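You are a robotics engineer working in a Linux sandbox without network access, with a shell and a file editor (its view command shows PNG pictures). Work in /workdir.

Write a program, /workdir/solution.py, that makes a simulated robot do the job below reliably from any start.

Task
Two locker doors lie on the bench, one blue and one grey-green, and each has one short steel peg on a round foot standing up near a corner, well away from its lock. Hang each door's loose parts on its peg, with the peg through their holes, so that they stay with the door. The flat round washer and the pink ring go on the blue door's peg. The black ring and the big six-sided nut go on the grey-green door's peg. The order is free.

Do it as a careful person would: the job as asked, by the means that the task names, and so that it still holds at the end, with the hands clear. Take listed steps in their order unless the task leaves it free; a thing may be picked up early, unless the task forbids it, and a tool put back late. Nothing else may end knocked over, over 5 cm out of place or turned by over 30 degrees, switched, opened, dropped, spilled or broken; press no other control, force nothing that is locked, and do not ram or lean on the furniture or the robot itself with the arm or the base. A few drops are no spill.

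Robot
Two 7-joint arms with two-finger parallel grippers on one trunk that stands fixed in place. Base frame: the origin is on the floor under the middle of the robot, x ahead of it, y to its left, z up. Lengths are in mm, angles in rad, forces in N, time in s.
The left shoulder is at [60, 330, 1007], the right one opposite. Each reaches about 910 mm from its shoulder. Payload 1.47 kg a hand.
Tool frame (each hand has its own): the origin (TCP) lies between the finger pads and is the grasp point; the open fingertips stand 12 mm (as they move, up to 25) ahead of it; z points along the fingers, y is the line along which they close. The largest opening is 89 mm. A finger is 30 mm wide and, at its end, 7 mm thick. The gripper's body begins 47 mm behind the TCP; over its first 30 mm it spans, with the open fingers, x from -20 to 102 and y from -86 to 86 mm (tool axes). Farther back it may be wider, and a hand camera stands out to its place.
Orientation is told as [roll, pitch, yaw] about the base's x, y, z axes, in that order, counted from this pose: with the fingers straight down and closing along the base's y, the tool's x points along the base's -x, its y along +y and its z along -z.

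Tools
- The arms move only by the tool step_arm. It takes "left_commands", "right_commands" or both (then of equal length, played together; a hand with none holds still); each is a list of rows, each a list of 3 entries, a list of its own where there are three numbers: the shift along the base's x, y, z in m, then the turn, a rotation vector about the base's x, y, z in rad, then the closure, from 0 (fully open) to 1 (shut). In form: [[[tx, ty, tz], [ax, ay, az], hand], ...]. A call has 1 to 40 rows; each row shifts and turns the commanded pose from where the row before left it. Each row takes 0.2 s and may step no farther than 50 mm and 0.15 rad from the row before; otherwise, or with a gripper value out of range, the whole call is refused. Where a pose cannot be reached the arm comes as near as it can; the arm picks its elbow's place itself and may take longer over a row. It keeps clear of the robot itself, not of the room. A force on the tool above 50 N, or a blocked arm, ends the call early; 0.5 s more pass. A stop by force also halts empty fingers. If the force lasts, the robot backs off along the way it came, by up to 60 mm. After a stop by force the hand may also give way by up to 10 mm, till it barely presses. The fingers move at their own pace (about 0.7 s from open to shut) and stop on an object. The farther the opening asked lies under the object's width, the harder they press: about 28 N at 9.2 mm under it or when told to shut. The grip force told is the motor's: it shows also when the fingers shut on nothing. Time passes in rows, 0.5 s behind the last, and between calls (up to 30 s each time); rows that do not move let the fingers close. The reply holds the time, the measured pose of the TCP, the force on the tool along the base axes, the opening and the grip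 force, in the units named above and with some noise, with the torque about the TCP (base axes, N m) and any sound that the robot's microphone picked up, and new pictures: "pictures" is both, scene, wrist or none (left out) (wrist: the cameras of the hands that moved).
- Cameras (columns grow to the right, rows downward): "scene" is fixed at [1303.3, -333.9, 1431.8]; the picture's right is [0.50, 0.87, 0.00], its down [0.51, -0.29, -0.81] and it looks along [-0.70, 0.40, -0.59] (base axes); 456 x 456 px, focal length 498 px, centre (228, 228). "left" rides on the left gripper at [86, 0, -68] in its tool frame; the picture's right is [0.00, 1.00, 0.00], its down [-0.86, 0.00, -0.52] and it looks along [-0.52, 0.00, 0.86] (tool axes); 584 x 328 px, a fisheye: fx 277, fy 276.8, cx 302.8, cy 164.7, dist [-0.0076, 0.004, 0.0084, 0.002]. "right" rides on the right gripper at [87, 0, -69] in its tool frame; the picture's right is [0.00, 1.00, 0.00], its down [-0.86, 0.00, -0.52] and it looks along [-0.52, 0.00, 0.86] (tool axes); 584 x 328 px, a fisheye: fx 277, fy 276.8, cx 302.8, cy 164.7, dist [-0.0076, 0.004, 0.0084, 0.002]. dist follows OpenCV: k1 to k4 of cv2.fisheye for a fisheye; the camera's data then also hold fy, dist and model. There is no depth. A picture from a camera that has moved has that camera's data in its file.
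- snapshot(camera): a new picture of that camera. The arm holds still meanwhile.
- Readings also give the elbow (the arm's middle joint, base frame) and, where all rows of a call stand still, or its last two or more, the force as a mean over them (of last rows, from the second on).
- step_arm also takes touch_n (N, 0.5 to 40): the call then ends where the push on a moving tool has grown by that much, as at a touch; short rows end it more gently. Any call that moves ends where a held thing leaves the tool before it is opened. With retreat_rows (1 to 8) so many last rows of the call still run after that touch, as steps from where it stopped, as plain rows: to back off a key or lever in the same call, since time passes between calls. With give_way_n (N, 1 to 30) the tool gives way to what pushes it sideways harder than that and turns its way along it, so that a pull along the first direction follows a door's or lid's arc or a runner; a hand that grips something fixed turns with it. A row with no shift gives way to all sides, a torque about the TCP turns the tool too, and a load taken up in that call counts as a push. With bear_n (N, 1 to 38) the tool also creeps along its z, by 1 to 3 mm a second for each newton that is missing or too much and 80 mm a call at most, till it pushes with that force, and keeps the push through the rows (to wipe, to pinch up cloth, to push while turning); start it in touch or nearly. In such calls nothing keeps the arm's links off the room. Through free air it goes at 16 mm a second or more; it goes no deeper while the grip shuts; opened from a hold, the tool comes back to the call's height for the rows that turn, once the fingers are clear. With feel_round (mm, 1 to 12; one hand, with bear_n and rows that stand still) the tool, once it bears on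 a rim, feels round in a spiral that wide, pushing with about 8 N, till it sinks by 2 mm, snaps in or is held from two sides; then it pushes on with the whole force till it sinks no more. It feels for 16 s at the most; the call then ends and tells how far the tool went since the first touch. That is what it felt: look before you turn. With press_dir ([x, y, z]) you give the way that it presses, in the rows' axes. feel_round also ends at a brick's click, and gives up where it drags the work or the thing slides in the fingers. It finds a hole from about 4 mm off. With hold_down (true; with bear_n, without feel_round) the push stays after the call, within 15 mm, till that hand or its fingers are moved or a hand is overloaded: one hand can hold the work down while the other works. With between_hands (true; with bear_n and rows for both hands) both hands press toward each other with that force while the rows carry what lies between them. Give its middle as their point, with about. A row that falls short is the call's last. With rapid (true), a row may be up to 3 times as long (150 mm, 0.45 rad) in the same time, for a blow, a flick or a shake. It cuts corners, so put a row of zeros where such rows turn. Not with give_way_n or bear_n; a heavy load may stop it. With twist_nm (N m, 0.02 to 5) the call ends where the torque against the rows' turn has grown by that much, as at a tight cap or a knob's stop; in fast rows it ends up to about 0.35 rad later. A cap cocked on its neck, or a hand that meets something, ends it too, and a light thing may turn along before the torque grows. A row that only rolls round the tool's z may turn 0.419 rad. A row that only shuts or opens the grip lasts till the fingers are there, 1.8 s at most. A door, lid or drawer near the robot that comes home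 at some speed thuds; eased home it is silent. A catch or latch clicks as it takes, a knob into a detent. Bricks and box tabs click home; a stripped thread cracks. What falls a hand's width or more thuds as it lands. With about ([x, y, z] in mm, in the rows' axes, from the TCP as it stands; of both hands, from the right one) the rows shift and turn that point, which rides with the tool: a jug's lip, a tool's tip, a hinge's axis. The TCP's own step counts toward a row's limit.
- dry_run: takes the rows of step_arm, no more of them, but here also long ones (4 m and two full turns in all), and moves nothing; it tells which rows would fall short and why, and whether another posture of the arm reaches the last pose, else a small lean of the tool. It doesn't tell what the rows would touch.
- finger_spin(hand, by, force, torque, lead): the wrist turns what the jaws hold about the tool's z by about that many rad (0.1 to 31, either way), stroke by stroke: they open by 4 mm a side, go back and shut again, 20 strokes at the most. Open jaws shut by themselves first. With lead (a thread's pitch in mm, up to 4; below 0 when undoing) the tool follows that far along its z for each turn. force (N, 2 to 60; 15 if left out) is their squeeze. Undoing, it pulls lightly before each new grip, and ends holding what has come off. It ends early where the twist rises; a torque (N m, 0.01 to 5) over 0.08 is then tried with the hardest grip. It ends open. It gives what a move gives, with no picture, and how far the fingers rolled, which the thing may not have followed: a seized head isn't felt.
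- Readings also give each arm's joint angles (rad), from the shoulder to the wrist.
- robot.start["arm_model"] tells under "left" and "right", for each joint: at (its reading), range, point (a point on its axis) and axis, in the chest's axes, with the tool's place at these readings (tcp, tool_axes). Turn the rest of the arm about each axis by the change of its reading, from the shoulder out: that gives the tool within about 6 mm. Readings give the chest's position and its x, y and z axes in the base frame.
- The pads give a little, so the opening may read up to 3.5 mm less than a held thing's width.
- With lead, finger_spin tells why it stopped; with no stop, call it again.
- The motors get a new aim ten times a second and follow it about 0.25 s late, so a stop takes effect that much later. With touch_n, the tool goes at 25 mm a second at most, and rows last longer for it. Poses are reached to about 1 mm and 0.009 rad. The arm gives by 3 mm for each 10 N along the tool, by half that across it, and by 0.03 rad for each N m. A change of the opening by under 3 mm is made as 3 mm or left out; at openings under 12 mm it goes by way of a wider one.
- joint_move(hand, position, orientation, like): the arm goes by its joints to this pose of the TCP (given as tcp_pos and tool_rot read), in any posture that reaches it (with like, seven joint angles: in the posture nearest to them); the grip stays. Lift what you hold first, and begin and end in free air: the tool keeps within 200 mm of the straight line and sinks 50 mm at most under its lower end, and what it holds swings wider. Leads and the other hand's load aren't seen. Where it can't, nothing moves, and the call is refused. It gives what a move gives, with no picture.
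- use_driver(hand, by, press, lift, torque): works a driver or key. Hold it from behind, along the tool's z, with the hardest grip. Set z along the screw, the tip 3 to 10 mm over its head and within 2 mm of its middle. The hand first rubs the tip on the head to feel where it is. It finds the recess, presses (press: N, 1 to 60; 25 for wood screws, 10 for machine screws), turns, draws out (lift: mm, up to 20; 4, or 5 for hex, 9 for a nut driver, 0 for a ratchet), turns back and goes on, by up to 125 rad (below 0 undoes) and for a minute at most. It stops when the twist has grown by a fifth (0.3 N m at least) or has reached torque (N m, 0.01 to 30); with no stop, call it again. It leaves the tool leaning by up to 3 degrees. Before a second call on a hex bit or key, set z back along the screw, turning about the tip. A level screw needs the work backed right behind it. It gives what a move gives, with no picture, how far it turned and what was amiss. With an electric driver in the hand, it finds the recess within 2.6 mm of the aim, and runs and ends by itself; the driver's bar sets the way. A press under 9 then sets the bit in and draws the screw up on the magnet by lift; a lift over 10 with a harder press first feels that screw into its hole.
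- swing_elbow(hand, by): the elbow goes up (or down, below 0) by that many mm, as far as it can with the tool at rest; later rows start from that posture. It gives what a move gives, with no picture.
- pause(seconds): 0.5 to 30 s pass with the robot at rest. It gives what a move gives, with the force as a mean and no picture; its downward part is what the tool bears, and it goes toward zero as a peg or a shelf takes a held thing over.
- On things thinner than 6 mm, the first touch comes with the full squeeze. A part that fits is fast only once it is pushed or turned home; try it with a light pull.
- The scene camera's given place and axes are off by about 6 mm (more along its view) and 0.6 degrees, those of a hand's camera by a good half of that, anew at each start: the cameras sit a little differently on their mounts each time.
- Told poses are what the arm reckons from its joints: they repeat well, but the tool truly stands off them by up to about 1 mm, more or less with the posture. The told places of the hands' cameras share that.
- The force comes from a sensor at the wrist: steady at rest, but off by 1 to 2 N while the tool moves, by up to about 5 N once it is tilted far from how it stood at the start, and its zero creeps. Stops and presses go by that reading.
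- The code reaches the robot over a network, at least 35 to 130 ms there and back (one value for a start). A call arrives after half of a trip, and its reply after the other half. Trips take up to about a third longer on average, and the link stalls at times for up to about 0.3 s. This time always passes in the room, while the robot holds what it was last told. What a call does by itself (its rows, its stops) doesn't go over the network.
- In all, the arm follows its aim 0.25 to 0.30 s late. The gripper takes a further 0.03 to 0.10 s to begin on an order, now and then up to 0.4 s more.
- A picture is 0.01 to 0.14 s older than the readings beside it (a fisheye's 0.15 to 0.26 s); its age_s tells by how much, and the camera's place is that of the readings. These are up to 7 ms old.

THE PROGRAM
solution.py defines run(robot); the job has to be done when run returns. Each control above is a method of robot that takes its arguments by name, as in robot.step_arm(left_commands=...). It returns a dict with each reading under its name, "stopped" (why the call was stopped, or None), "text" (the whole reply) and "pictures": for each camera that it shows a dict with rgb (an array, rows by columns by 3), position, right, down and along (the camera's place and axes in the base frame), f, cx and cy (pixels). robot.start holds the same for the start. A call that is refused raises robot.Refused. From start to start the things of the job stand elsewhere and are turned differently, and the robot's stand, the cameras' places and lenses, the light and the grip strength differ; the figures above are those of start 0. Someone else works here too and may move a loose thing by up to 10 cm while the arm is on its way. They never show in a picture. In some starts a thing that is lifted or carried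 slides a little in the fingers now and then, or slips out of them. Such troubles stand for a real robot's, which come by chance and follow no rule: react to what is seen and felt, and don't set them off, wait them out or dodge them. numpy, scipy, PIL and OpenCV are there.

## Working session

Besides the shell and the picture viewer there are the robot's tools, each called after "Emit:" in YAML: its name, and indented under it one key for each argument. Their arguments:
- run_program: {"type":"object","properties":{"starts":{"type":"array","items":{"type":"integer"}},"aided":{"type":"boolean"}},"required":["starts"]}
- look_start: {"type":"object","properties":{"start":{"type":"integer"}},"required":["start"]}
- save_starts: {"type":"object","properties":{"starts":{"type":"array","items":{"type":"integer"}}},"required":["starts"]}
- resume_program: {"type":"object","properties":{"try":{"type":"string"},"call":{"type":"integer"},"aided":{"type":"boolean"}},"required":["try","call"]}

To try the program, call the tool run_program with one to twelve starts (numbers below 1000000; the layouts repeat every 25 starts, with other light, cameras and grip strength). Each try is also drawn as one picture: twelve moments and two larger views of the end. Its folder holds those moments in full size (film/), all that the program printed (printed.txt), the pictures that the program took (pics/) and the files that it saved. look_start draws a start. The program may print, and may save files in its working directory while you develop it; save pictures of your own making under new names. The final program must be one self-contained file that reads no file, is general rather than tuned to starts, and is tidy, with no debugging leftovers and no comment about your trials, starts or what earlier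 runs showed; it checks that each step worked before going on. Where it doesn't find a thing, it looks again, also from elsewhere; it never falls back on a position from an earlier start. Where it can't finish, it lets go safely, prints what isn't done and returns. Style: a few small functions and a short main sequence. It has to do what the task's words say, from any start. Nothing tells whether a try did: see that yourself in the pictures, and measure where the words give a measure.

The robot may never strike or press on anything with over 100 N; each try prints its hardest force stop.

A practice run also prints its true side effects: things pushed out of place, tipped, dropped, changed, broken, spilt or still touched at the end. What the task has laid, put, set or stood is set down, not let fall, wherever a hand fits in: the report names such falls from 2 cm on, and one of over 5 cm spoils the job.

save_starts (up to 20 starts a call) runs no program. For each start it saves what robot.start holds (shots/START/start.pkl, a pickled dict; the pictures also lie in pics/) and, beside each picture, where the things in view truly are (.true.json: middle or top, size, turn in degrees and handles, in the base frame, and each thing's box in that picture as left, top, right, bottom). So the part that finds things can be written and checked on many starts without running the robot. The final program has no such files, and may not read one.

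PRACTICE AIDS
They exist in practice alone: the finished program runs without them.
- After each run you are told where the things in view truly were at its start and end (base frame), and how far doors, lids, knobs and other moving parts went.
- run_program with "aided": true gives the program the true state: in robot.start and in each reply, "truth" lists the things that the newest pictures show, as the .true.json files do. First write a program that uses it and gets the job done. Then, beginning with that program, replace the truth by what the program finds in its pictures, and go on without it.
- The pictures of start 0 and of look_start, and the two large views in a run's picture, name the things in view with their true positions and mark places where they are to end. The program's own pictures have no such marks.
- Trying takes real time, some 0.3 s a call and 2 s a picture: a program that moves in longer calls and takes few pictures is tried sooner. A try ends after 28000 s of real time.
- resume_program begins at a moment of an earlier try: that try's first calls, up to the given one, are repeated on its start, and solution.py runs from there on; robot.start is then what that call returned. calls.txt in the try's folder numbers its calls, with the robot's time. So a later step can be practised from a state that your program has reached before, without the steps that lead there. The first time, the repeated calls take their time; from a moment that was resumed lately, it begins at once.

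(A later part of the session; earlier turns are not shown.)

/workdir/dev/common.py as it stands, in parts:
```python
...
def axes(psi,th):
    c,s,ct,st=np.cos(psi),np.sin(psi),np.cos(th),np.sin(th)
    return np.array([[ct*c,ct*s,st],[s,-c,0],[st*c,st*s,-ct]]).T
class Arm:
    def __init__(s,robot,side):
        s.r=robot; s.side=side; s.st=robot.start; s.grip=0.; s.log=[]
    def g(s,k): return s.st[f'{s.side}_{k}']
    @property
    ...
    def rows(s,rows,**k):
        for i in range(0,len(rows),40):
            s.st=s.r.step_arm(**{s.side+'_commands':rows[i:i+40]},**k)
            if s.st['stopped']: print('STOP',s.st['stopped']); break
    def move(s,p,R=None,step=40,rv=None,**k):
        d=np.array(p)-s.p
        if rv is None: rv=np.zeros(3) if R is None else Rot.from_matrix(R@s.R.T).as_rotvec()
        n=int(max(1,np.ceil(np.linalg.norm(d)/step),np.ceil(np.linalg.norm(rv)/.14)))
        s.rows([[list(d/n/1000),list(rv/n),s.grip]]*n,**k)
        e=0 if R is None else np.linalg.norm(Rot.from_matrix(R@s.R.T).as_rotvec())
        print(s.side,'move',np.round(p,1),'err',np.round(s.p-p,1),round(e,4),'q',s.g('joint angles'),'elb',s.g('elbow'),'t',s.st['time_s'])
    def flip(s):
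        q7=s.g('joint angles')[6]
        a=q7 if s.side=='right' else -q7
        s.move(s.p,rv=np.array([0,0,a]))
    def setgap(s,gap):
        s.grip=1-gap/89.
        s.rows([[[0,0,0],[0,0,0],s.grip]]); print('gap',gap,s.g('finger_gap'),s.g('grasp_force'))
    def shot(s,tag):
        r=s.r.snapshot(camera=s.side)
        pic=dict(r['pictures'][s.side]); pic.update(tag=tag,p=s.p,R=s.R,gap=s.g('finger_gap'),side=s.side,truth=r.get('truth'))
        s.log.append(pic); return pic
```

View /tmp/a.png

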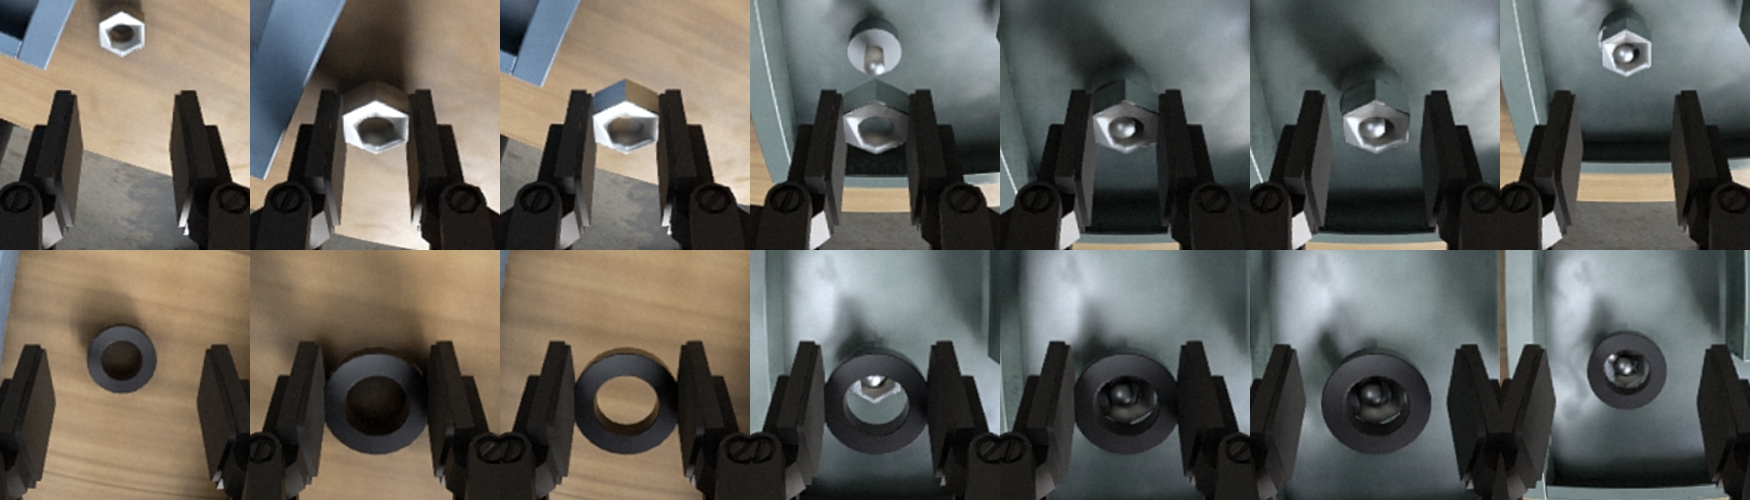

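```bash
cd /workdir; cat > solution.py <<'EOF'
exec(open('/workdir/dev/common.py').read())
def truth(r): return {t['name']:t for t in r['truth']}
def run(robot):
    T={n:np.array(t['centre']) for n,t in truth(robot.start).items()}
    a=Arm(robot,'right'); a.flip()
    peg=T["teal locker door's stay stud"]
    def touch(xy,z0,z1,R,tag):
        a.move([*xy,z0],R); a.move([*xy,z0],R); a.move([*xy,z1],step=1,touch_n=2); print('TOUCH',tag,a.p,a.g('ft_force')); z=a.p[2]; return z
    a.move([700,-200,900],axes(0,0))
    def show(tag):
        p=a.shot(tag)
        for t in p['truth']:
            if t['name'] in('big nut','black handle ring'): print('   TRUE',tag,t['name'],t['centre'],t['tilt'],t['foot_top_z'],t['yaw'],t['size'])
        return truth(p)
    def carry(n,psi,th,gap,tip,feel=False):
        c=T[n]; R=axes(psi,th)
        off=R@np.array([-15*(th>0),0,tip])
        a.move(c-off+[0,0,70],R); a.setgap(gap); show('over')
        z=touch((c-off)[:2],780-off[2]+6,780-off[2]-6,R,n)
        a.move([*(c-off)[:2],z+3],R)
        a.grip=1; a.rows([[[0,0,0],[0,0,0],1]]); print('GRIP',a.g('finger_gap'),a.g('grasp_force'),a.g('ft_force')); show('grip')
        a.move(a.p+[0,0,55]); show('lift')
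        R=axes(0,th); off=R@np.array([-15*(th>0),0,tip])
        a.move([*(peg-off)[:2],z+55],R); a.move([*(peg-off)[:2],z+40],R); t=show('peg')
        xy=a.p[:2]+peg[:2]-t[n]['centre'][:2]
        zz=touch(xy,z+38,z+5,R,'hang'); print('part bottom',780+zz-z-3); show('down')
        if feel:
            a.rows([[[0,0,0],[0,0,0],1]]*3,bear_n=8,feel_round=3,press_dir=[0,0,-1]); print('FEEL',a.st['text'].split('chest axes')[1],a.p); t=show('feel')
            a.move(a.p+[0,0,4]); t=show('up'); xy=a.p[:2]+peg[:2]-t[n]['centre'][:2]
            zz=touch(xy,a.p[2],z+5,R,'hang'); print('part bottom',780+zz-z-3)
        a.setgap(gap); show('open'); a.move(a.p+[0,0,50]); show('away')
    carry('black handle ring',np.radians(26),.5,55,25,True)
    carry('big nut',np.radians(26),0,34,26)
    robot.pause(seconds=10); show('end')
    pickle.dump(a.log,open('log.pkl','wb'))
EOF
```

```text
(no output)
```

Emit:
run_program:
  starts: [0]
  aided: true

```text
start 0: the program ran to its end; ended at 84 s after 55 calls; force stops 0; side effects: none; picture: runs/004_start0/film.png
truly, at the start (base frame, mm): washer middle [722.0, 383.0, 781.0], turned 85.0 degrees; blue locker door's stay stud middle [754.0, 145.0, 796.0], turned -90.0 degrees; handle ring middle [624.0, 8.0, 786.0], turned -152.0 degrees; black handle ring middle [850.0, -165.0, 786.0], turned -94.0 degrees; teal locker door's stay stud middle [754.0, -325.0, 796.0], turned -90.0 degrees; big nut middle [692.0, -120.0, 786.0], turned -154.0 degrees; near latch rod of the blue locker door middle [756.0, -13.0, 793.0], slid to 0.0 (shut 0.0, open 16.0)
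truly, at the end (base frame, mm): washer middle [722.0, 383.0, 781.0], turned 85.0 degrees; blue locker door's stay stud middle [754.0, 145.0, 796.0], turned -90.0 degrees; handle ring middle [624.0, 8.0, 786.0], turned -152.0 degrees; black handle ring middle [752.0, -326.0, 801.0], turned -121.0 degrees; teal locker door's stay stud middle [754.0, -325.0, 796.0], turned -90.0 degrees; big nut middle [754.0, -325.0, 813.0], turned 180.0 degrees; slotted screw middle [794.0, -455.0, 822.0], turned 90.0 degrees; near latch rod of the teal locker door middle [756.0, -483.0, 793.0], slid to 0.0 (shut 0.0, open 16.0); teal locker door middle [894.0, -410.0, 795.0], turned -90.0 degrees; lock cover middle [894.0, -455.0, 804.0], turned -90.0 degrees; middle bench drawer middle [740.0, -190.0, 650.0], slid to 0.0 (shut 0.0, open 328.0); near latch rod of the blue locker door middle [756.0, -13.0, 793.0], slid to 0.0 (shut 0.0, open 16.0); latch spindle of the blue locker door middle [894.0, 15.0, 809.0], turned to 0.0 degrees (shut 0.0, open 60.0); hardwood block middle [974.0, -635.0, 805.0], turned -177.0 degrees; blue locker door middle [894.0, 60.0, 795.0], turned -90.0 degrees; right bench drawer middle [740.0, -684.0, 650.0], slid to 0.0 (shut 0.0, open 328.0)
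truly, parts that move: near latch rod of the blue locker door slides from 0 (shut) to 16 (open) mm: 0 at the start, 0 to 0 on the way, 0 at the end; middle bench drawer slides from 0 (shut) to 328 (open) mm: 0 at the start, 0 to 0 on the way, 0 at the end; latch spindle of the blue locker door turns from 0 (shut) to 60 (open) degrees: 0 at the start, 0 to 0 on the way, 0 at the end; near latch rod of the teal locker door slides from 0 (shut) to 16 (open) mm: 0 at the start, 0 to 0 on the way, 0 at the end; far latch rod of the blue locker door slides from 0 (shut) to 16 (open) mm: -0 at the start, -0 to -0 on the way, -0 at the end; far latch rod of the teal locker door slides from 0 (shut) to 16 (open) mm: 0 at the start, 0 to 0 on the way, 0 at the end; right bench drawer slides from 0 (shut) to 328 (open) mm: 0 at the start, 0 to 0 on the way, 0 at the end
0 [41.0, 36.0, 12.0]
   TRUE grip big nut [693.0, -121.0, 787.0] 0 [780.0, 793.0] -154.0 [28.0, 24.0, 13.0]
right move [ 691.8 -120.1  863.7] err [-0.2 -0.8  0.1] 0 q [0.599, 0.833, -0.45, 1.19, 0.353, 1.192, -0.304] elb [278.0, -209.0, 1168.8] t 63.7
   TRUE lift black handle ring [752.0, -326.0, 801.0] 0 [795.0, 807.0] -121.0 [41.0, 36.0, 12.0]
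   TRUE lift big nut [693.0, -122.0, 841.0] 0 [835.0, 848.0] -154.0 [28.0, 24.0, 13.0]
right move [ 754. -325.  861.] err [ 0.   0.1 -0.5] 0.0021 q [0.241, 0.995, -0.489, 0.922, 0.417, 1.307, -0.155] elb [329.1, -289.2, 1127.9] t 65.8
right move [ 754. -325.  846.] err [-0.6  0.7  0.4] 0.0026 q [0.265, 1.011, -0.527, 0.948, 0.461, 1.281, -0.176] elb [330.3, -284.1, 1124.0] t 66.8
   TRUE peg black handle ring [752.0, -326.0, 801.0] 0 [795.0, 807.0] -121.0 [41.0, 36.0, 12.0]
   TRUE peg big nut [755.0, -326.0, 824.0] 0 [818.0, 831.0] -180.0 [28.0, 24.0, 13.0]
right move [ 752.4 -323.3  844. ] err [ 0.5  0.2 -0.1] 0.0026 q [0.269, 1.009, -0.527, 0.958, 0.459, 1.274, -0.176] elb [328.8, -283.0, 1125.1] t 67.8
right move [ 752.4 -323.3  844. ] err [ 0.3 -0.2 -0.4] 0.0108 q [0.269, 1.004, -0.525, 0.97, 0.466, 1.264, -0.175] elb [328.9, -282.8, 1126.0] t 68.7
STOP stopped in row 11 (right hand): the force on the tool changed by as much as was asked; the commanded pose now lies on the row's line, as far along as the tool got
right move [ 752.4 -323.3  811. ] err [-0.3  0.1 24.9] 0 q [0.272, 1.007, -0.522, 0.988, 0.468, 1.244, -0.176] elb [328.9, -282.1, 1125.1] t 71.4
TOUCH hang [ 752.1 -323.2  835.9] [0.1, 0.1, 0.7]
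part bottom 806.9000000000001
   TRUE down black handle ring [752.0, -326.0, 801.0] 0 [795.0, 807.0] -121.0 [41.0, 36.0, 12.0]
   TRUE down big nut [754.0, -325.0, 814.0] 1 [807.0, 820.0] 180.0 [28.0, 24.0, 13.0]
gap 34 34.4 0.1
   TRUE open black handle ring [752.0, -326.0, 801.0] 0 [795.0, 807.0] -121.0 [41.0, 36.0, 12.0]
   TRUE open big nut [754.0, -325.0, 813.0] 0 [807.0, 820.0] 180.0 [28.0, 24.0, 13.0]
right move [ 752.1 -323.3  885.8] err [ 0.1 -0.7 -1. ] 0 q [0.251, 0.97, -0.522, 0.902, 0.442, 1.354, -0.154] elb [326.2, -288.9, 1134.8] t 73.6
   TRUE away black handle ring [752.0, -326.0, 801.0] 0 [795.0, 807.0] -121.0 [41.0, 36.0, 12.0]
   TRUE away big nut [754.0, -325.0, 813.0] 0 [807.0, 820.0] 180.0 [28.0, 24.0, 13.0]
   TRUE end black handle ring [752.0, -326.0, 801.0] 0 [795.0, 807.0] -121.0 [41.0, 36.0, 12.0]
   TRUE end big nut [754.0, -325.0, 813.0] 0 [807.0, 820.0] 180.0 [28.0, 24.0, 13.0]
```

```bash
cd /workdir; grep -E -A1 "FEEL" runs/004_start0/printed.txt | cut -c1-400;  grep -E "TOUCH|GRIP|bottom|TRUE.*(ring)|TRUE (down|end)" runs/004_start0/printed.txt | cut -c1-200
```

```text
FEEL : [[1.0, 0.0, 0.0002], [0.0, 1.0, 0.0], [-0.0002, 0.0, 1.0]] [ 755.3 -319.4  825.1]
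   TRUE feel black handle ring [754.0, -322.0, 801.0] 0 [795.0, 807.0] -121.0 [41.0, 36.0, 12.0]
   TRUE over black handle ring [850.0, -165.0, 786.0] 0 [780.0, 792.0] -94.0 [41.0, 36.0, 12.0]
TOUCH black handle ring [ 851.8 -164.1  807.9] [0.2, 0.5, 1.4]
GRIP 35.7 27.9 [0.3, 0.6, 0.3]
   TRUE grip black handle ring [851.0, -167.0, 786.0] 0 [780.0, 792.0] -96.0 [41.0, 36.0, 12.0]
   TRUE lift black handle ring [850.0, -167.0, 841.0] 0 [835.0, 847.0] -96.0 [41.0, 36.0, 12.0]
   TRUE peg black handle ring [754.0, -328.0, 823.0] 0 [817.0, 830.0] -121.0 [41.0, 36.0, 12.0]
TOUCH hang [ 755.6 -323.3  825.5] [-0.1, 0.7, 1.0]
part bottom 794.6
   TRUE down black handle ring [754.0, -325.0, 801.0] 0 [795.0, 807.0] -121.0 [41.0, 36.0, 12.0]
   TRUE down big nut [692.0, -120.0, 786.0] 0 [780.0, 793.0] -154.0 [28.0, 24.0, 13.0]
   TRUE feel black handle ring [754.0, -322.0, 801.0] 0 [795.0, 807.0] -121.0 [41.0, 36.0, 12.0]
   TRUE up black handle ring [754.0, -321.0, 801.0] 0 [795.0, 807.0] -121.0 [41.0, 36.0, 12.0]
TOUCH hang [ 754.6 -321.6  825.3] [0.4, 1.2, 0.9]
part bottom 794.4
   TRUE open black handle ring [752.0, -326.0, 801.0] 0 [795.0, 807.0] -121.0 [41.0, 36.0, 12.0]
   TRUE away black handle ring [752.0, -326.0, 801.0] 0 [795.0, 807.0] -121.0 [41.0, 36.0, 12.0]
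   TRUE over black handle ring [752.0, -326.0, 801.0] 0 [795.0, 807.0] -121.0 [41.0, 36.0, 12.0]
TOUCH big nut [ 692.6 -119.9  806. ] [-0.4, 0.0, 0.7]
GRIP 23.9 28.0 [-0.2, 0.3, 0.2]
   TRUE grip black handle ring [752.0, -326.0, 801.0] 0 [795.0, 807.0] -121.0 [41.0, 36.0, 12.0]
   TRUE lift black handle ring [752.0, -326.0, 801.0] 0 [795.0, 807.0] -121.0 [41.0, 36.0, 12.0]
   TRUE peg black handle ring [752.0, -326.0, 801.0] 0 [795.0, 807.0] -121.0 [41.0, 36.0, 12.0]
TOUCH hang [ 752.1 -323.2  835.9] [0.1, 0.1, 0.7]
part bottom 806.9000000000001
   TRUE down black handle ring [752.0, -326.0, 801.0] 0 [795.0, 807.0] -121.0 [41.0, 36.0, 12.0]
   TRUE down big nut [754.0, -325.0, 814.0] 1 [807.0, 820.0] 180.0 [28.0, 24.0, 13.0]
   TRUE open black handle ring [752.0, -326.0, 801.0] 0 [795.0, 807.0] -121.0 [41.0, 36.0, 12.0]
   TRUE away black handle ring [752.0, -326.0, 801.0] 0 [795.0, 807.0] -121.0 [41.0, 36.0, 12.0]
   TRUE end black handle ring [752.0, -326.0, 801.0] 0 [795.0, 807.0] -121.0 [41.0, 36.0, 12.0]
   TRUE end big nut [754.0, -325.0, 813.0] 0 [807.0, 820.0] 180.0 [28.0, 24.0, 13.0]
```

```bash
cd /workdir; cat > solution.py <<'EOF'
exec(open('/workdir/dev/common.py').read())
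def truth(r): return {t['name']:t for t in r['truth']}
def run(robot):
    T={n:np.array(t['centre']) for n,t in truth(robot.start).items()}
    a=Arm(robot,'right'); a.flip()
    R=axes(0,.35)
    a.move([640,-400,870],R)
    def st(tag,r): print(tag,r['right_tcp_pos'],r['right_tool_rot'],r['time_s'])
    for i in range(2): st('snap',robot.snapshot(camera='right'))
    st('pause',robot.pause(seconds=1))
    for i in range(2): st('zero',robot.step_arm(right_commands=[[[0,0,0],[0,0,0],0]]))
    for d in ([.5,0,0],[.5,0,0],[.5,0,0],[0,.5,0],[0,.5,0],[0,.5,0],[-1.5,-1.5,0],[0,0,-10],[0,0,-10],[0,0,20],[20,20,0],[-20,-20,0]):
        st(str(d),robot.step_arm(right_commands=[[list(np.array(d)/1000),[0,0,0],0]]))
        a.st=robot.pause(seconds=.5); st('   ',a.st)
    def show(a,tag,n):
        p=a.shot(tag); t=truth(p).get(n)
        if t: print('   TRUE',tag,t['name'],t['centre'],t['tilt'],t['foot_top_z'],t['yaw'])
        p=dict(robot.snapshot(camera='scene')['pictures']['scene']); p.update(tag=tag,p=a.p,R=a.R); S.append(p)
    S=[]
    def pick(a,n,psi,th,gap,lift,back=True):
        c=T[n]; R=axes(psi,th); off=R@np.array([-15*min(1,th/.2),0,25.5]); z0=780+15*np.sin(th)+25.5*np.cos(th); xy=(c-off)[:2]
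        a.move([*xy,z0+55],R); a.setgap(gap); show(a,'over',n)
        a.move([*xy,z0+6],R); a.move([*xy,z0-6],step=1,touch_n=2); print('TOUCH',a.p[2]-z0,a.g('ft_force')); z=a.p[2]
        if lift: a.move([*xy,z+lift])
        a.grip=1; a.rows([[[0,0,0],[0,0,0],1]]); print('GRIP',th,a.g('finger_gap'),a.g('grasp_force'),a.g('ft_force')); show(a,'grip',n)
        a.move(a.p+[0,0,45]); show(a,'lift',n)
        if back:
            a.move([*xy,z+6]); a.move([*xy,z-3],step=1,touch_n=2); a.setgap(gap); a.move(a.p+[0,0,55])
    a.move([760,-250,900],axes(.15,.9))
    pick(a,'black handle ring',.15,.9,48,1.5,False)
    R=axes(-.15,.9); off=R@np.array([-15,0,25.5]); a.move([*(T["teal locker door's stay stud"]-off)[:2],a.p[2]],R)
    a.move(a.p-[0,0,15]); a.move(a.p-[0,0,22],step=1,touch_n=2); show(a,'hang','black handle ring'); a.setgap(50); a.move(a.p+[0,0,60])
    a.move([450,-500,1000],axes(-.3,0))
    b=Arm(robot,'left'); b.st=a.st; b.flip(); b.move([600,200,950],axes(0,0))
    for th in (0,.2,.45,.75): pick(b,'washer',0,th,42,0)
    pickle.dump((a.log,b.log,S),open('log.pkl','wb'))
EOF
```

```text
(no output)
```

Emit:
run_program:
  starts: [3]
  aided: true

```text
start 3: the program crashed; ended at 7 s after 3 calls; force stops 0; side effects: none; picture: runs/005_start3/film.png
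truly, at the start (base frame, mm): washer middle [691.0, 162.0, 781.0], turned -142.0 degrees; blue locker door's stay stud middle [620.0, 53.0, 796.0], turned -90.0 degrees; handle ring middle [583.0, -253.0, 786.0], turned 119.0 degrees; black handle ring middle [929.0, -218.0, 786.0], turned -167.0 degrees; teal locker door's stay stud middle [620.0, -417.0, 796.0], turned -90.0 degrees; big nut middle [500.0, -285.0, 786.0], turned -174.0 degrees; slotted screw middle [660.0, -547.0, 822.0], turned 90.0 degrees; near latch rod of the blue locker door middle [622.0, -105.0, 793.0], slid to 0.0 (shut 0.0, open 16.0); near latch rod of the teal locker door middle [622.0, -575.0, 793.0], slid to 0.0 (shut 0.0, open 16.0); middle bench drawer middle [640.0, -240.0, 650.0], slid to 0.0 (shut 0.0, open 328.0); teal locker door middle [760.0, -502.0, 795.0], turned -90.0 degrees; lock cover middle [760.0, -547.0, 804.0], turned -90.0 degrees; latch spindle of the blue locker door middle [760.0, -77.0, 809.0], turned to 0.0 degrees (shut 0.0, open 60.0); blue locker door middle [760.0, -32.0, 795.0], turned -90.0 degrees
truly, at the end (base frame, mm): washer middle [691.0, 162.0, 781.0], turned -142.0 degrees; blue locker door's stay stud middle [620.0, 53.0, 796.0], turned -90.0 degrees; handle ring middle [583.0, -253.0, 786.0], turned 119.0 degrees; black handle ring middle [929.0, -218.0, 786.0], turned -167.0 degrees; teal locker door's stay stud middle [620.0, -417.0, 796.0], turned -90.0 degrees; big nut middle [500.0, -285.0, 786.0], turned -174.0 degrees; slotted screw middle [660.0, -547.0, 822.0], turned 90.0 degrees; teal locker door middle [760.0, -502.0, 795.0], turned -90.0 degrees; near latch rod of the teal locker door middle [622.0, -575.0, 793.0], slid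 to 0.0 (shut 0.0, open 16.0); lock cover middle [760.0, -547.0, 804.0], turned -90.0 degrees; slotted screw middle [860.0, -547.0, 817.0], turned -90.0 degrees; middle bench drawer middle [640.0, -240.0, 650.0], slid to 0.0 (shut 0.0, open 328.0); near latch rod of the blue locker door middle [622.0, -105.0, 793.0], slid to 0.0 (shut 0.0, open 16.0); far latch rod of the teal locker door middle [898.0, -575.0, 793.0], slid to 0.0 (shut 0.0, open 16.0); latch spindle of the blue locker door middle [760.0, -77.0, 809.0], turned to 0.0 degrees (shut 0.0, open 60.0); blue locker door middle [760.0, -32.0, 795.0], turned -90.0 degrees
truly, parts that move: near latch rod of the blue locker door slides from 0 (shut) to 16 (open) mm: 0 at the start, 0 to 0 on the way, 0 at the end; near latch rod of the teal locker door slides from 0 (shut) to 16 (open) mm: 0 at the start, 0 to 0 on the way, 0 at the end; middle bench drawer slides from 0 (shut) to 328 (open) mm: 0 at the start, 0 to 0 on the way, 0 at the end; latch spindle of the blue locker door turns from 0 (shut) to 60 (open) degrees: 0 at the start, 0 to 0 on the way, 0 at the end; far latch rod of the teal locker door slides from 0 (shut) to 16 (open) mm: 0 at the start, 0 to 0 on the way, 0 at the end
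right move [ 488.9 -329.8  989.8] err [-0.2  0.5  0. ] 0 q [0.85, -0.216, -0.789, 2.135, -0.166, 1.168, -0.265] elb [69.9, -374.8, 1301.1] t 4.6
right move [ 640 -400  870] err [ 0.1 -0.6 -0.3] 0.0058 q [0.602, 0.419, -0.763, 2.039, 0.654, 0.525, -0.597] elb [208.1, -273.0, 1259.2] t 6.6
Traceback (most recent call last):
  File "solution.py", line 9, in run
    for i in range(2): st('snap',robot.snapshot(camera='right'))
                       ~~^^^^^^^^^^^^^^^^^^^^^^^^^^^^^^^^^^^^^^^
  File "solution.py", line 8, in st
    def st(tag,r): print(tag,r['right_tcp_pos'],r['right_tool_rot'],r['time_s'])
                             ~^^^^^^^^^^^^^^^^^
KeyError: 'right_tcp_pos'
```

```bash
cd /workdir; head -52 runs/005_start3/printed.txt | cut -c1-170; grep -E "TOUCH|GRIP|TRUE" runs/005_start3/printed.txt | cut -c1-200
```

```text
right move [ 488.9 -329.8  989.8] err [-0.2  0.5  0. ] 0 q [0.85, -0.216, -0.789, 2.135, -0.166, 1.168, -0.265] elb [69.9, -374.8, 1301.1] t 4.6
right move [ 640 -400  870] err [ 0.1 -0.6 -0.3] 0.0058 q [0.602, 0.419, -0.763, 2.039, 0.654, 0.525, -0.597] elb [208.1, -273.0, 1259.2] t 6.6
Traceback (most recent call last):
  File "solution.py", line 9, in run
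    for i in range(2): st('snap',robot.snapshot(camera='right'))
                       ~~^^^^^^^^^^^^^^^^^^^^^^^^^^^^^^^^^^^^^^^
  File "solution.py", line 8, in st
    def st(tag,r): print(tag,r['right_tcp_pos'],r['right_tool_rot'],r['time_s'])
                             ~^^^^^^^^^^^^^^^^^
KeyError: 'right_tcp_pos'
```

```bash
cd /workdir; sed -i "s/    for i in range(2): st('snap',robot.snapshot(camera='right'))/    for i in range(3): r=robot.snapshot(camera='right'); print(list(r), r['text'][:100], r['pictures']['right']['position'])/" solution.py
```

```text
(no output)
```

Emit:
run_program:
  starts: [3]
  aided: true

```text
start 3: the program ran to its end; ended at 125 s after 120 calls; force stops 0; side effects: none; picture: runs/006_start3/film.png
truly, at the start (base frame, mm): washer middle [691.0, 162.0, 781.0], turned -142.0 degrees; blue locker door's stay stud middle [620.0, 53.0, 796.0], turned -90.0 degrees; handle ring middle [583.0, -253.0, 786.0], turned 119.0 degrees; black handle ring middle [929.0, -218.0, 786.0], turned -167.0 degrees; teal locker door's stay stud middle [620.0, -417.0, 796.0], turned -90.0 degrees; big nut middle [500.0, -285.0, 786.0], turned -174.0 degrees; slotted screw middle [660.0, -547.0, 822.0], turned 90.0 degrees; near latch rod of the blue locker door middle [622.0, -105.0, 793.0], slid to 0.0 (shut 0.0, open 16.0); near latch rod of the teal locker door middle [622.0, -575.0, 793.0], slid to 0.0 (shut 0.0, open 16.0); middle bench drawer middle [640.0, -240.0, 650.0], slid to 0.0 (shut 0.0, open 328.0); teal locker door middle [760.0, -502.0, 795.0], turned -90.0 degrees; lock cover middle [760.0, -547.0, 804.0], turned -90.0 degrees; latch spindle of the blue locker door middle [760.0, -77.0,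 809.0], turned to 0.0 degrees (shut 0.0, open 60.0); blue locker door middle [760.0, -32.0, 795.0], turned -90.0 degrees
truly, at the end (base frame, mm): washer middle [637.0, 182.0, 781.0], turned -144.0 degrees; blue locker door's stay stud middle [620.0, 53.0, 796.0], turned -90.0 degrees; handle ring middle [583.0, -253.0, 786.0], turned 119.0 degrees; black handle ring middle [929.0, -218.0, 786.0], turned -167.0 degrees; teal locker door's stay stud middle [620.0, -417.0, 796.0], turned -90.0 degrees; big nut middle [500.0, -285.0, 786.0], turned -174.0 degrees; blue locker door middle [760.0, -32.0, 795.0], turned -90.0 degrees; left bench drawer middle [640.0, 253.0, 650.0], slid to 0.0 (shut 0.0, open 328.0); blue lock cover middle [910.0, 233.0, 798.0], turned -88.0 degrees; latch spindle of the blue locker door middle [760.0, -77.0, 809.0], turned to 0.0 degrees (shut 0.0, open 60.0); slotted screw middle [660.0, -547.0, 822.0], turned 90.0 degrees; near latch rod of the teal locker door middle [622.0, -575.0, 793.0], slid to 0.0 (shut 0.0, open 16.0); near latch rod of the blue locker door middle [622.0, -105.0, 793.0], slid to 0.0 (shut 0.0, open 16.0); far latch rod of the blue locker door middle [898.0, -105.0, 793.0], slid to 0.0 (shut 0.0, open 16.0); lock cover middle [760.0, -547.0, 804.0], turned -90.0 degrees; teal locker door middle [760.0, -502.0, 795.0], turned -90.0 degrees
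truly, parts that move: near latch rod of the blue locker door slides from 0 (shut) to 16 (open) mm: 0 at the start, 0 to 0 on the way, 0 at the end; near latch rod of the teal locker door slides from 0 (shut) to 16 (open) mm: 0 at the start, 0 to 0 on the way, 0 at the end; middle bench drawer slides from 0 (shut) to 328 (open) mm: 0 at the start, 0 to 0 on the way, 0 at the end; latch spindle of the blue locker door turns from 0 (shut) to 60 (open) degrees: 0 at the start, 0 to 0 on the way, 0 at the end; far latch rod of the teal locker door slides from 0 (shut) to 16 (open) mm: 0 at the start, 0 to 0 on the way, 0 at the end; far latch rod of the blue locker door slides from 0 (shut) to 16 (open) mm: -0 at the start, -0 to -0 on the way, 0 at the end; right bench drawer slides from 0 (shut) to 328 (open) mm: 0 at the start, 0 to 0 on the way, 0 at the end; left bench drawer slides from 0 (shut) to 328 (open) mm: 0 at the start, 0 to 0 on the way, 0 at the end
 [0.8, 0.2, 0.3]
GRIP 0.45 0.0 22.3 [0.4, 0.6, 0.7]
   TRUE grip washer [637.0, 182.0, 781.0] 0 [780.0, 783.0] -144.0
left move [693.9 161.8 853.3] err [-0.8 -0.4 -1.8] 0 q [0.323, 0.515, -0.058, 1.854, -0.258, 0.353, 0.496] elb [240.9, 273.0, 1236.1] t 105.0
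   TRUE lift washer [637.0, 182.0, 781.0] 0 [780.0, 783.0] -144.0
left move [693.4 162.  813.7] err [0.5 0.  1.2] 0 q [0.335, 0.59, -0.08, 1.857, -0.274, 0.274, 0.522] elb [256.0, 266.0, 1222.0] t 106.1
STOP stopped in row 9 (left hand): the force on the tool changed by as much as was asked; the commanded pose now lies on the row's line, as far along as the tool got
left move [693.4 162.  804.7] err [0.6 0.1 3.5] 0 q [0.339, 0.604, -0.084, 1.857, -0.276, 0.26, 0.525] elb [258.8, 265.0, 1219.0] t 108.5
gap 42 42.4 0.0
left move [694.  162.3 862.8] err [-0.4 -0.6  0. ] 0 q [0.319, 0.496, -0.054, 1.85, -0.251, 0.375, 0.487] elb [236.9, 274.0, 1240.0] t 110.7
left move [684.6 162.  863.9] err [0.5 0.3 0.7] 0.0049 q [0.798, 0.538, -0.625, 2.073, -0.538, -0.124, 0.922] elb [212.0, 218.1, 1237.0] t 111.9
gap 42 42.4 0.0
   TRUE over washer [637.0, 182.0, 781.0] 0 [780.0, 783.0] -144.0
left move [684.6 162.  814.9] err [-0.4 -0.5  0.2] 0.0061 q [0.846, 0.693, -0.679, 2.063, -0.478, -0.237, 0.955] elb [230.1, 188.2, 1206.1] t 114.0
STOP stopped in row 12 (left hand): the force on the tool changed by as much as was asked; the commanded pose now lies on the row's line, as far along as the tool got
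left move [684.6 162.  802.9] err [-0.3 -0.7  4.5] 0 q [0.846, 0.717, -0.679, 2.059, -0.468, -0.253, 0.956] elb [233.0, 185.0, 1201.2] t 116.9
TOUCH -1.4826475566324007 [0.8, 0.8, 0.5]
GRIP 0.75 0.0 22.2 [1.3, 0.8, 1.7]
   TRUE grip washer [637.0, 182.0, 781.0] 0 [780.0, 783.0] -144.0
left move [684.4 162.4 852.8] err [-0.9 -0.2 -0.4] 0 q [0.829, 0.576, -0.654, 2.079, -0.504, -0.154, 0.913] elb [214.9, 208.0, 1229.9] t 119.2
left move [684.6 162.  813.4] err [1.4 0.2 0.5] 0 q [0.836, 0.698, -0.668, 2.059, -0.461, -0.241, 0.935] elb [231.9, 189.2, 1205.2] t 120.1
STOP stopped in row 10 (left hand): the force on the tool changed by as much as was asked; the commanded pose now lies on the row's line, as far along as the tool got
left move [684.6 162.  804.4] err [ 0.8 -0.4  3.2] 0 q [0.84, 0.716, -0.67, 2.058, -0.452, -0.253, 0.937] elb [233.0, 186.1, 1201.3] t 122.7
gap 42 42.0 0.6
left move [684.6 161.2 862.3] err [-0.2  0.9  0.1] 0 q [0.826, 0.548, -0.646, 2.08, -0.49, -0.131, 0.885] elb [211.1, 213.0, 1235.0] t 124.9
```

```bash
cd /workdir; head -46 runs/006_start3/printed.txt | cut -c1-170; grep -E "TOUCH|GRIP|TRUE" runs/006_start3/printed.txt | cut -c1-200
```

```text
right move [ 488.9 -329.8  989.8] err [-0.2  0.5  0. ] 0 q [0.85, -0.216, -0.789, 2.135, -0.166, 1.168, -0.265] elb [69.9, -374.8, 1301.1] t 4.6
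right move [ 640 -400  870] err [ 0.1 -0.6 -0.3] 0.0058 q [0.602, 0.419, -0.763, 2.039, 0.654, 0.525, -0.597] elb [208.1, -273.0, 1259.2] t 6.6
['stopped', 'text', 'taken', 'truth', 'pictures'] taken [ 699.2 -400.3  964.9]
['stopped', 'text', 'taken', 'truth', 'pictures'] taken [ 699.2 -400.2  965. ]
['stopped', 'text', 'taken', 'truth', 'pictures'] taken [ 699.1 -400.1  964.9]
pause [640.1, -400.4, 869.8] [-0.003, 0.347, -3.142] 8.3
zero [640.1, -400.4, 869.8] [-0.003, 0.347, -3.142] 9.2
zero [640.1, -400.4, 869.8] [-0.003, 0.347, -3.142] 10.1
[0.5, 0, 0] [640.1, -400.4, 869.8] [-0.003, 0.347, -3.142] 10.9
    [640.1, -400.4, 869.8] [-0.003, 0.347, -3.142] 11.9
[0.5, 0, 0] [641.4, -400.4, 869.8] [-0.003, 0.347, -3.142] 12.7
    [641.4, -400.2, 869.7] [-0.003, 0.347, -3.142] 13.8
[0.5, 0, 0] [641.4, -400.2, 869.8] [-0.003, 0.347, -3.142] 14.6
    [641.4, -400.2, 869.8] [-0.003, 0.347, -3.142] 15.6
[0, 0.5, 0] [641.4, -400.2, 869.8] [-0.003, 0.347, -3.142] 16.4
    [641.4, -400.2, 869.8] [-0.003, 0.347, -3.142] 17.4
[0, 0.5, 0] [642.3, -399.4, 869.9] [-0.003, 0.345, -3.142] 18.2
    [642.3, -399.5, 869.9] [-0.003, 0.347, -3.142] 19.3
[0, 0.5, 0] [641.6, -398.9, 870.1] [-0.003, 0.347, -3.142] 20.1
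    [641.6, -398.9, 870.1] [-0.003, 0.347, -3.142] 21.1
[-1.5, -1.5, 0] [640.2, -400.4, 869.8] [-0.003, 0.347, -3.142] 21.9
    [640.2, -400.3, 869.8] [-0.003, 0.347, -3.142] 23.0
[0, 0, -10] [640.5, -400.6, 859.7] [-0.003, 0.345, -3.142] 23.8
    [640.4, -400.6, 859.7] [-0.003, 0.347, -3.142] 24.9
[0, 0, -10] [640.0, -401.2, 849.7] [-0.003, 0.345, -3.142] 25.7
    [639.7, -400.9, 849.6] [-0.003, 0.347, -3.142] 26.7
[0, 0, 20] [640.0, -400.4, 870.1] [-0.003, 0.351, -3.14] 27.5
    [639.9, -400.8, 870.0] [-0.003, 0.351, -3.142] 28.5
[20, 20, 0] [659.9, -381.2, 869.2] [-0.002, 0.349, 3.142] 29.4
    [659.9, -380.4, 869.4] [-0.003, 0.35, -3.142] 30.4
[-20, -20, 0] [640.4, -399.6, 869.8] [-0.003, 0.35, -3.14] 31.2
    [639.8, -400.6, 869.7] [-0.003, 0.35, -3.142] 32.2
right move [ 760 -250  900] err [ 0.2  1.3 -0.4] 0.006 q [0.387, 0.602, -0.187, 1.658, 1.887, 0.003, -1.752] elb [257.0, -260.0, 1218.8] t 34.1
right move [ 918.5 -219.6  862.6] err [ 0.2 -1.   1. ] 0.0076 q [0.384, 1.276, -0.515, 0.827, 1.04, 0.279, -0.592] elb [342.1, -244.0, 1048.8] t 36.0
gap 48 48.4 0.0
   TRUE over black handle ring [929.0, -218.0, 786.0] 0 [780.0, 792.0] -167.0
right move [ 918.5 -219.6  813.6] err [ 0.3 -0.2  8. ] 0.0096 q [0.349, 1.37, -0.457, 0.752, 1.051, 0.227, -0.62] elb [347.1, -249.9, 1019.1] t 38.2
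STOP stopped in row 2 (right hand): the force on the tool changed by as much as was asked; the commanded pose now lies on the row's line, as far along as the tool got
right move [ 918.5 -219.6  801.6] err [ 0.1 -0.3 20.1] 0 q [0.349, 1.365, -0.459, 0.756, 1.042, 0.236, -0.613] elb [345.9, -249.7, 1021.0] t 39.3
TOUCH 14.099042164685898 [0.3, 1.2, -0.2]
right move [ 918.5 -219.6  823.2] err [-0.9  0.6 -0.9] 0 q [0.354, 1.358, -0.459, 0.766, 1.044, 0.232, -0.616] elb [346.2, -249.0, 1023.0] t 40.2
GRIP 0.9 0.0 22.5 [0.4, 1.6, -1.2]
   TRUE grip black handle ring [929.0, -218.0, 786.0] 0 [780.0, 792.0] -167.0
right move [ 917.8 -218.7  867.3] err [-0.5 -0.8 -0.5] 0 q [0.382, 1.257, -0.494, 0.843, 1.012, 0.272, -0.578] elb [341.0, -243.8, 1053.0] t 42.5
   TRUE lift black handle ring [929.0, -218.0, 786.0] 0 [780.0, 792.0] -167.0
right move [ 609.5 -415.4  866.8] err [1.6 0.7 1. ] 0.0064 q [0.717, 0.349, -0.817, 2.189, 2.66, 0.211, -2.423] elb [186.0, -270.9, 1270.0] t 46.2
   TRUE over black handle ring [929.0, -218.0, 786.0] 0 [780.0, 792.0] -167.0
TOUCH 14.099042164685898 [0.3, 1.2, -0.2]
GRIP 0.9 0.0 22.5 [0.4, 1.6, -1.2]
   TRUE grip black handle ring [929.0, -218.0, 786.0] 0 [780.0, 792.0] -167.0
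   TRUE lift black handle ring [929.0, -218.0, 786.0] 0 [780.0, 792.0] -167.0
   TRUE hang black handle ring [929.0, -218.0, 786.0] 0 [780.0, 792.0] -167.0
   TRUE over washer [691.0, 162.0, 781.0] 0 [780.0, 783.0] -142.0
TOUCH -1.7999999999999545 [-0.1, 0.2, 0.6]
GRIP 0 0.0 20.8 [0.4, -0.4, 1.4]
   TRUE grip washer [637.0, 182.0, 781.0] 0 [780.0, 783.0] -144.0
   TRUE lift washer [637.0, 182.0, 781.0] 0 [780.0, 783.0] -144.0
   TRUE over washer [637.0, 182.0, 781.0] 0 [780.0, 783.0] -144.0
TOUCH -1.771737696877608 [0.4, 0.0, -0.2]
GRIP 0.2 0.0 23.0 [-0.1, -0.1, 0.6]
   TRUE grip washer [637.0, 182.0, 781.0] 0 [780.0, 783.0] -144.0
   TRUE lift washer [637.0, 182.0, 781.0] 0 [780.0, 783.0] -144.0
   TRUE over washer [637.0, 182.0, 781.0] 0 [780.0, 783.0] -144.0
TOUCH -1.785884121661752 [0.8, 0.2, 0.3]
GRIP 0.45 0.0 22.3 [0.4, 0.6, 0.7]
   TRUE grip washer [637.0, 182.0, 781.0] 0 [780.0, 783.0] -144.0
   TRUE lift washer [637.0, 182.0, 781.0] 0 [780.0, 783.0] -144.0
   TRUE over washer [637.0, 182.0, 781.0] 0 [780.0, 783.0] -144.0
TOUCH -1.4826475566324007 [0.8, 0.8, 0.5]
GRIP 0.75 0.0 22.2 [1.3, 0.8, 1.7]
   TRUE grip washer [637.0, 182.0, 781.0] 0 [780.0, 783.0] -144.0
```

```bash
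cd /workdir; grep -n -B8 -A3 "TRUE grip washer" runs/006_start3/printed.txt | head -14 | cut -c1-150; python3 -c "
import pickle, numpy as np
from PIL import Image
A,B,S=pickle.load(open('runs/006_start3/log.pkl','rb'))
import cv2
up=lambda im:cv2.resize(im,(656,656),interpolation=cv2.INTER_CUBIC)
top=np.hstack([up(S[0]['rgb']),up(S[1]['rgb']),up(S[3]['rgb'])])
bot=np.hstack([A[1]['rgb'],B[0]['rgb'],B[1]['rgb']])
bot=np.pad(bot,((0,0),(0,top.shape[1]-bot.shape[1]),(0,0)))
Image.fromarray(np.vstack([top,bot])).save('/tmp/a.png')
"
```

```text
56-left move [691.  162.  860.5] err [ 0.5 -2.4  0.3] 0.0072 q [0.206, 0.744, 0.084, 1.279, -0.059, 1.124, 0.288] elb [291.0, 276.9, 1186.9] t 68.5
57-gap 42 42.4 0.0
58-   TRUE over washer [691.0, 162.0, 781.0] 0 [780.0, 783.0] -142.0
59-left move [691.  162.  811.5] err [0.4 0.2 0.7] 0.0054 q [0.204, 0.796, 0.077, 1.335, -0.061, 1.012, 0.295] elb [300.0, 275.9, 1175.1] t 71.7
60-STOP stopped in row 11 (left hand): the force on the tool changed by as much as was asked; the commanded pose now lies on the row's line, as far al
61-left move [691.  162.  799.5] err [-0.1 -0.6  4.2] 0 q [0.206, 0.806, 0.077, 1.342, -0.063, 0.995, 0.297] elb [302.1, 274.9, 1172.0] t 74.3
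62-TOUCH -1.7999999999999545 [-0.1, 0.2, 0.6]
63-GRIP 0 0.0 20.8 [0.4, -0.4, 1.4]
64:   TRUE grip washer [637.0, 182.0, 781.0] 0 [780.0, 783.0] -144.0
65-left move [690.5 161.4 849.1] err [ 0.5  0.4 -1.1] 0 q [0.208, 0.749, 0.079, 1.309, -0.059, 1.086, 0.297] elb [292.1, 277.0, 1185.9] t 76.6
66-   TRUE lift washer [637.0, 182.0, 781.0] 0 [780.0, 783.0] -144.0
67-left move [691.  162.  809.7] err [-0.2 -0.2  1.9] 0 q [0.208, 0.796, 0.075, 1.339, -0.063, 1.009, 0.298] elb [299.9, 275.0, 1174.9] t 78.3
--
72-left move [700.6 162.  863. ] err [-0.8 -0.2  0.2] 0.007 q [0.236, 0.614, 0.045, 1.545, -0.119, 0.792, 0.34] elb [264.8, 277.9, 1216.0] t 84.9
```

View /tmp/a.png

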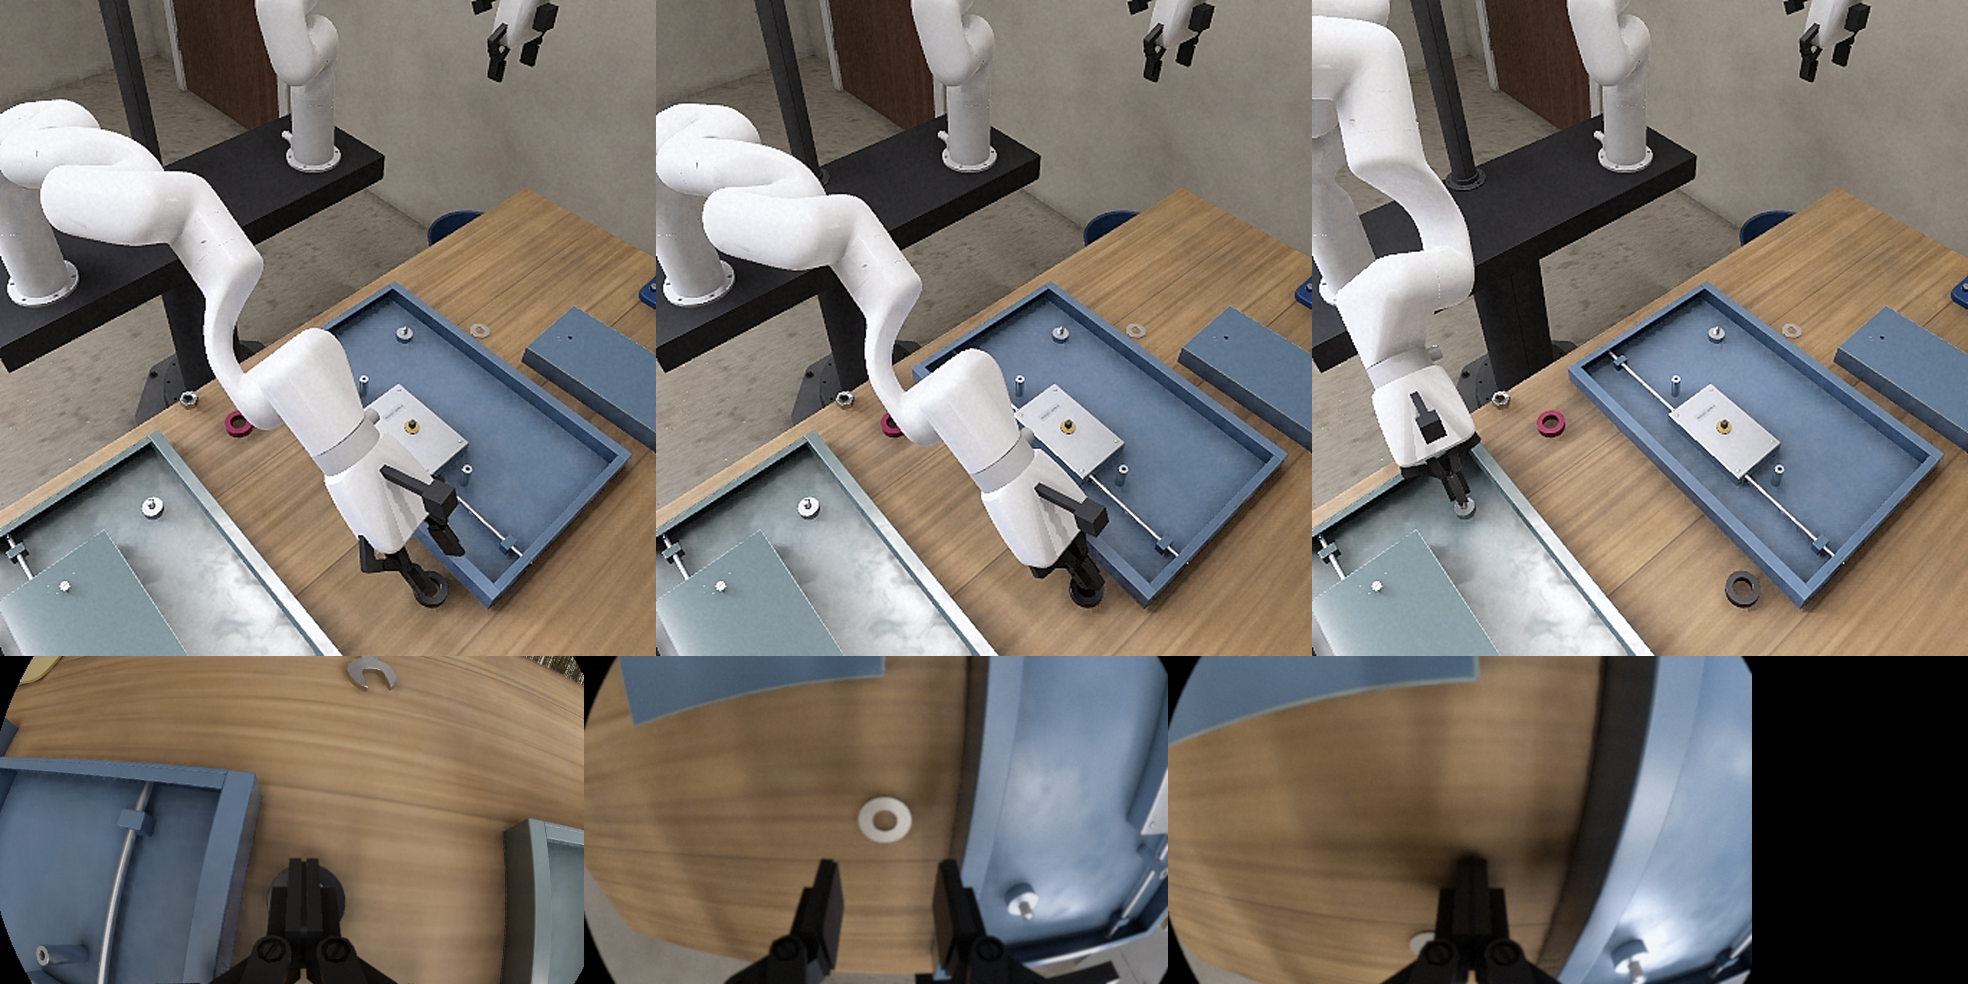

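```bash
cd /workdir; python3 - <<'EOF'
s=open('dev/common.py').read()
s=s.replace("s.log=[]","s.log=[]; s.sync()")
s=s.replace("    def g(s,k)","    def sync(s): s.cp=s.p; s.cR=s.R\n    def g(s,k)")
s=s.replace("if s.st['stopped']: print('STOP',s.st['stopped']); break","if s.st['stopped']: s.cp=s.p; break")
s=s.replace("d=np.array(p)-s.p","d=np.array(p)-s.cp; s.cp=np.array(p,float)")
s=s.replace("Rot.from_matrix(R@s.R.T).as_rotvec()\n        n=","Rot.from_matrix(R@s.cR.T).as_rotvec()\n        s.cR=Rot.from_rotvec(rv).as_matrix()@s.cR\n        n=")
s=s.replace("        print(s.side,'move'","        if VERB: print(s.side,'move'")
s=s.replace("; print('gap',gap,s.g('finger_gap'),s.g('grasp_force'))","")
s="VERB=False\n"+s
open('dev/common.py','w').write(s)
EOF
cat > solution.py <<'EOF'
exec(open('/workdir/dev/common.py').read())
def truth(r): return {t['name']:t for t in r['truth']}
def run(robot):
    a=Arm(robot,'right'); a.flip()
    edge=-260
    def corner(th): return axes(0,th)@np.array([-15*(th>0),0,25])
    a.move([720,-190,900],axes(0,0)); a.setgap(48)
    for th,x,hs in ((0,720,(27,22,16,10,2)),(.9,790,(26,20,14,8,2))):
        R=axes(0,th); a.move([x,-190,900],R)
        for h in hs:
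            p=np.array([x,edge+65,780+h])-corner(th); a.move(p); a.move(p-[0,40,0],step=2,touch_n=2)
            print('SIDE',th,h,round((30-h)/np.cos(th),1),'out',round(a.p[1]-edge-24,1),a.g('ft_force'),a.g('ft_torque')); a.move(p)
        a.move([x,-190,900])
    th=.9; R=axes(0,th)
    for d in (30,50,70,90,110,130,150):
        p=np.array([664+d,-345 if d<70 or d>110 else -370,845])-corner(th); 
        p[1]=-290 if d>70 else -330
        if d>70: break
    a.move([700,-190,950],axes(0,0)); 
    B=Arm(robot,'left'); B.st=a.st; B.sync(); a.move([450,-500,1000]); B.st=a.st; B.flip(); B.move([650,300,950],axes(0,0)); B.setgap(48)
    for d in (30,50,70,90,110,130,150):
        p=np.array([664+d,85,850])-corner(th); B.move(p,R); B.move(p-[0,0,70],step=2,touch_n=2)
        print('UNDER',d,'corner below rim by',round(810-(B.p+corner(th))[2],1),B.g('ft_force'),B.g('ft_torque'),B.g('joint angles')); B.move(p)
    for y in (-35,-50,-65,-80):
        p=np.array([800,210-y,850])-corner(th); B.move(p,R); B.move(p-[0,0,75],step=2,touch_n=2)
        print('BESIDE',-y,'corner above bench',round((B.p+corner(th))[2]-780,1),B.g('ft_force'),B.g('ft_torque')); B.move(p)
    for th in (.6,.8,1.,1.1,1.2):
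        p=np.array([800,310,840])-corner(th); B.move(p,axes(0,th)); B.move(p-[0,0,65],step=2,touch_n=2)
        print('TILT',th,'corner above bench',round((B.p+corner(th))[2]-780,1),B.g('ft_force'),B.g('ft_torque'),B.g('joint angles')); B.move(p)
EOF
```

```text
(no output)
```

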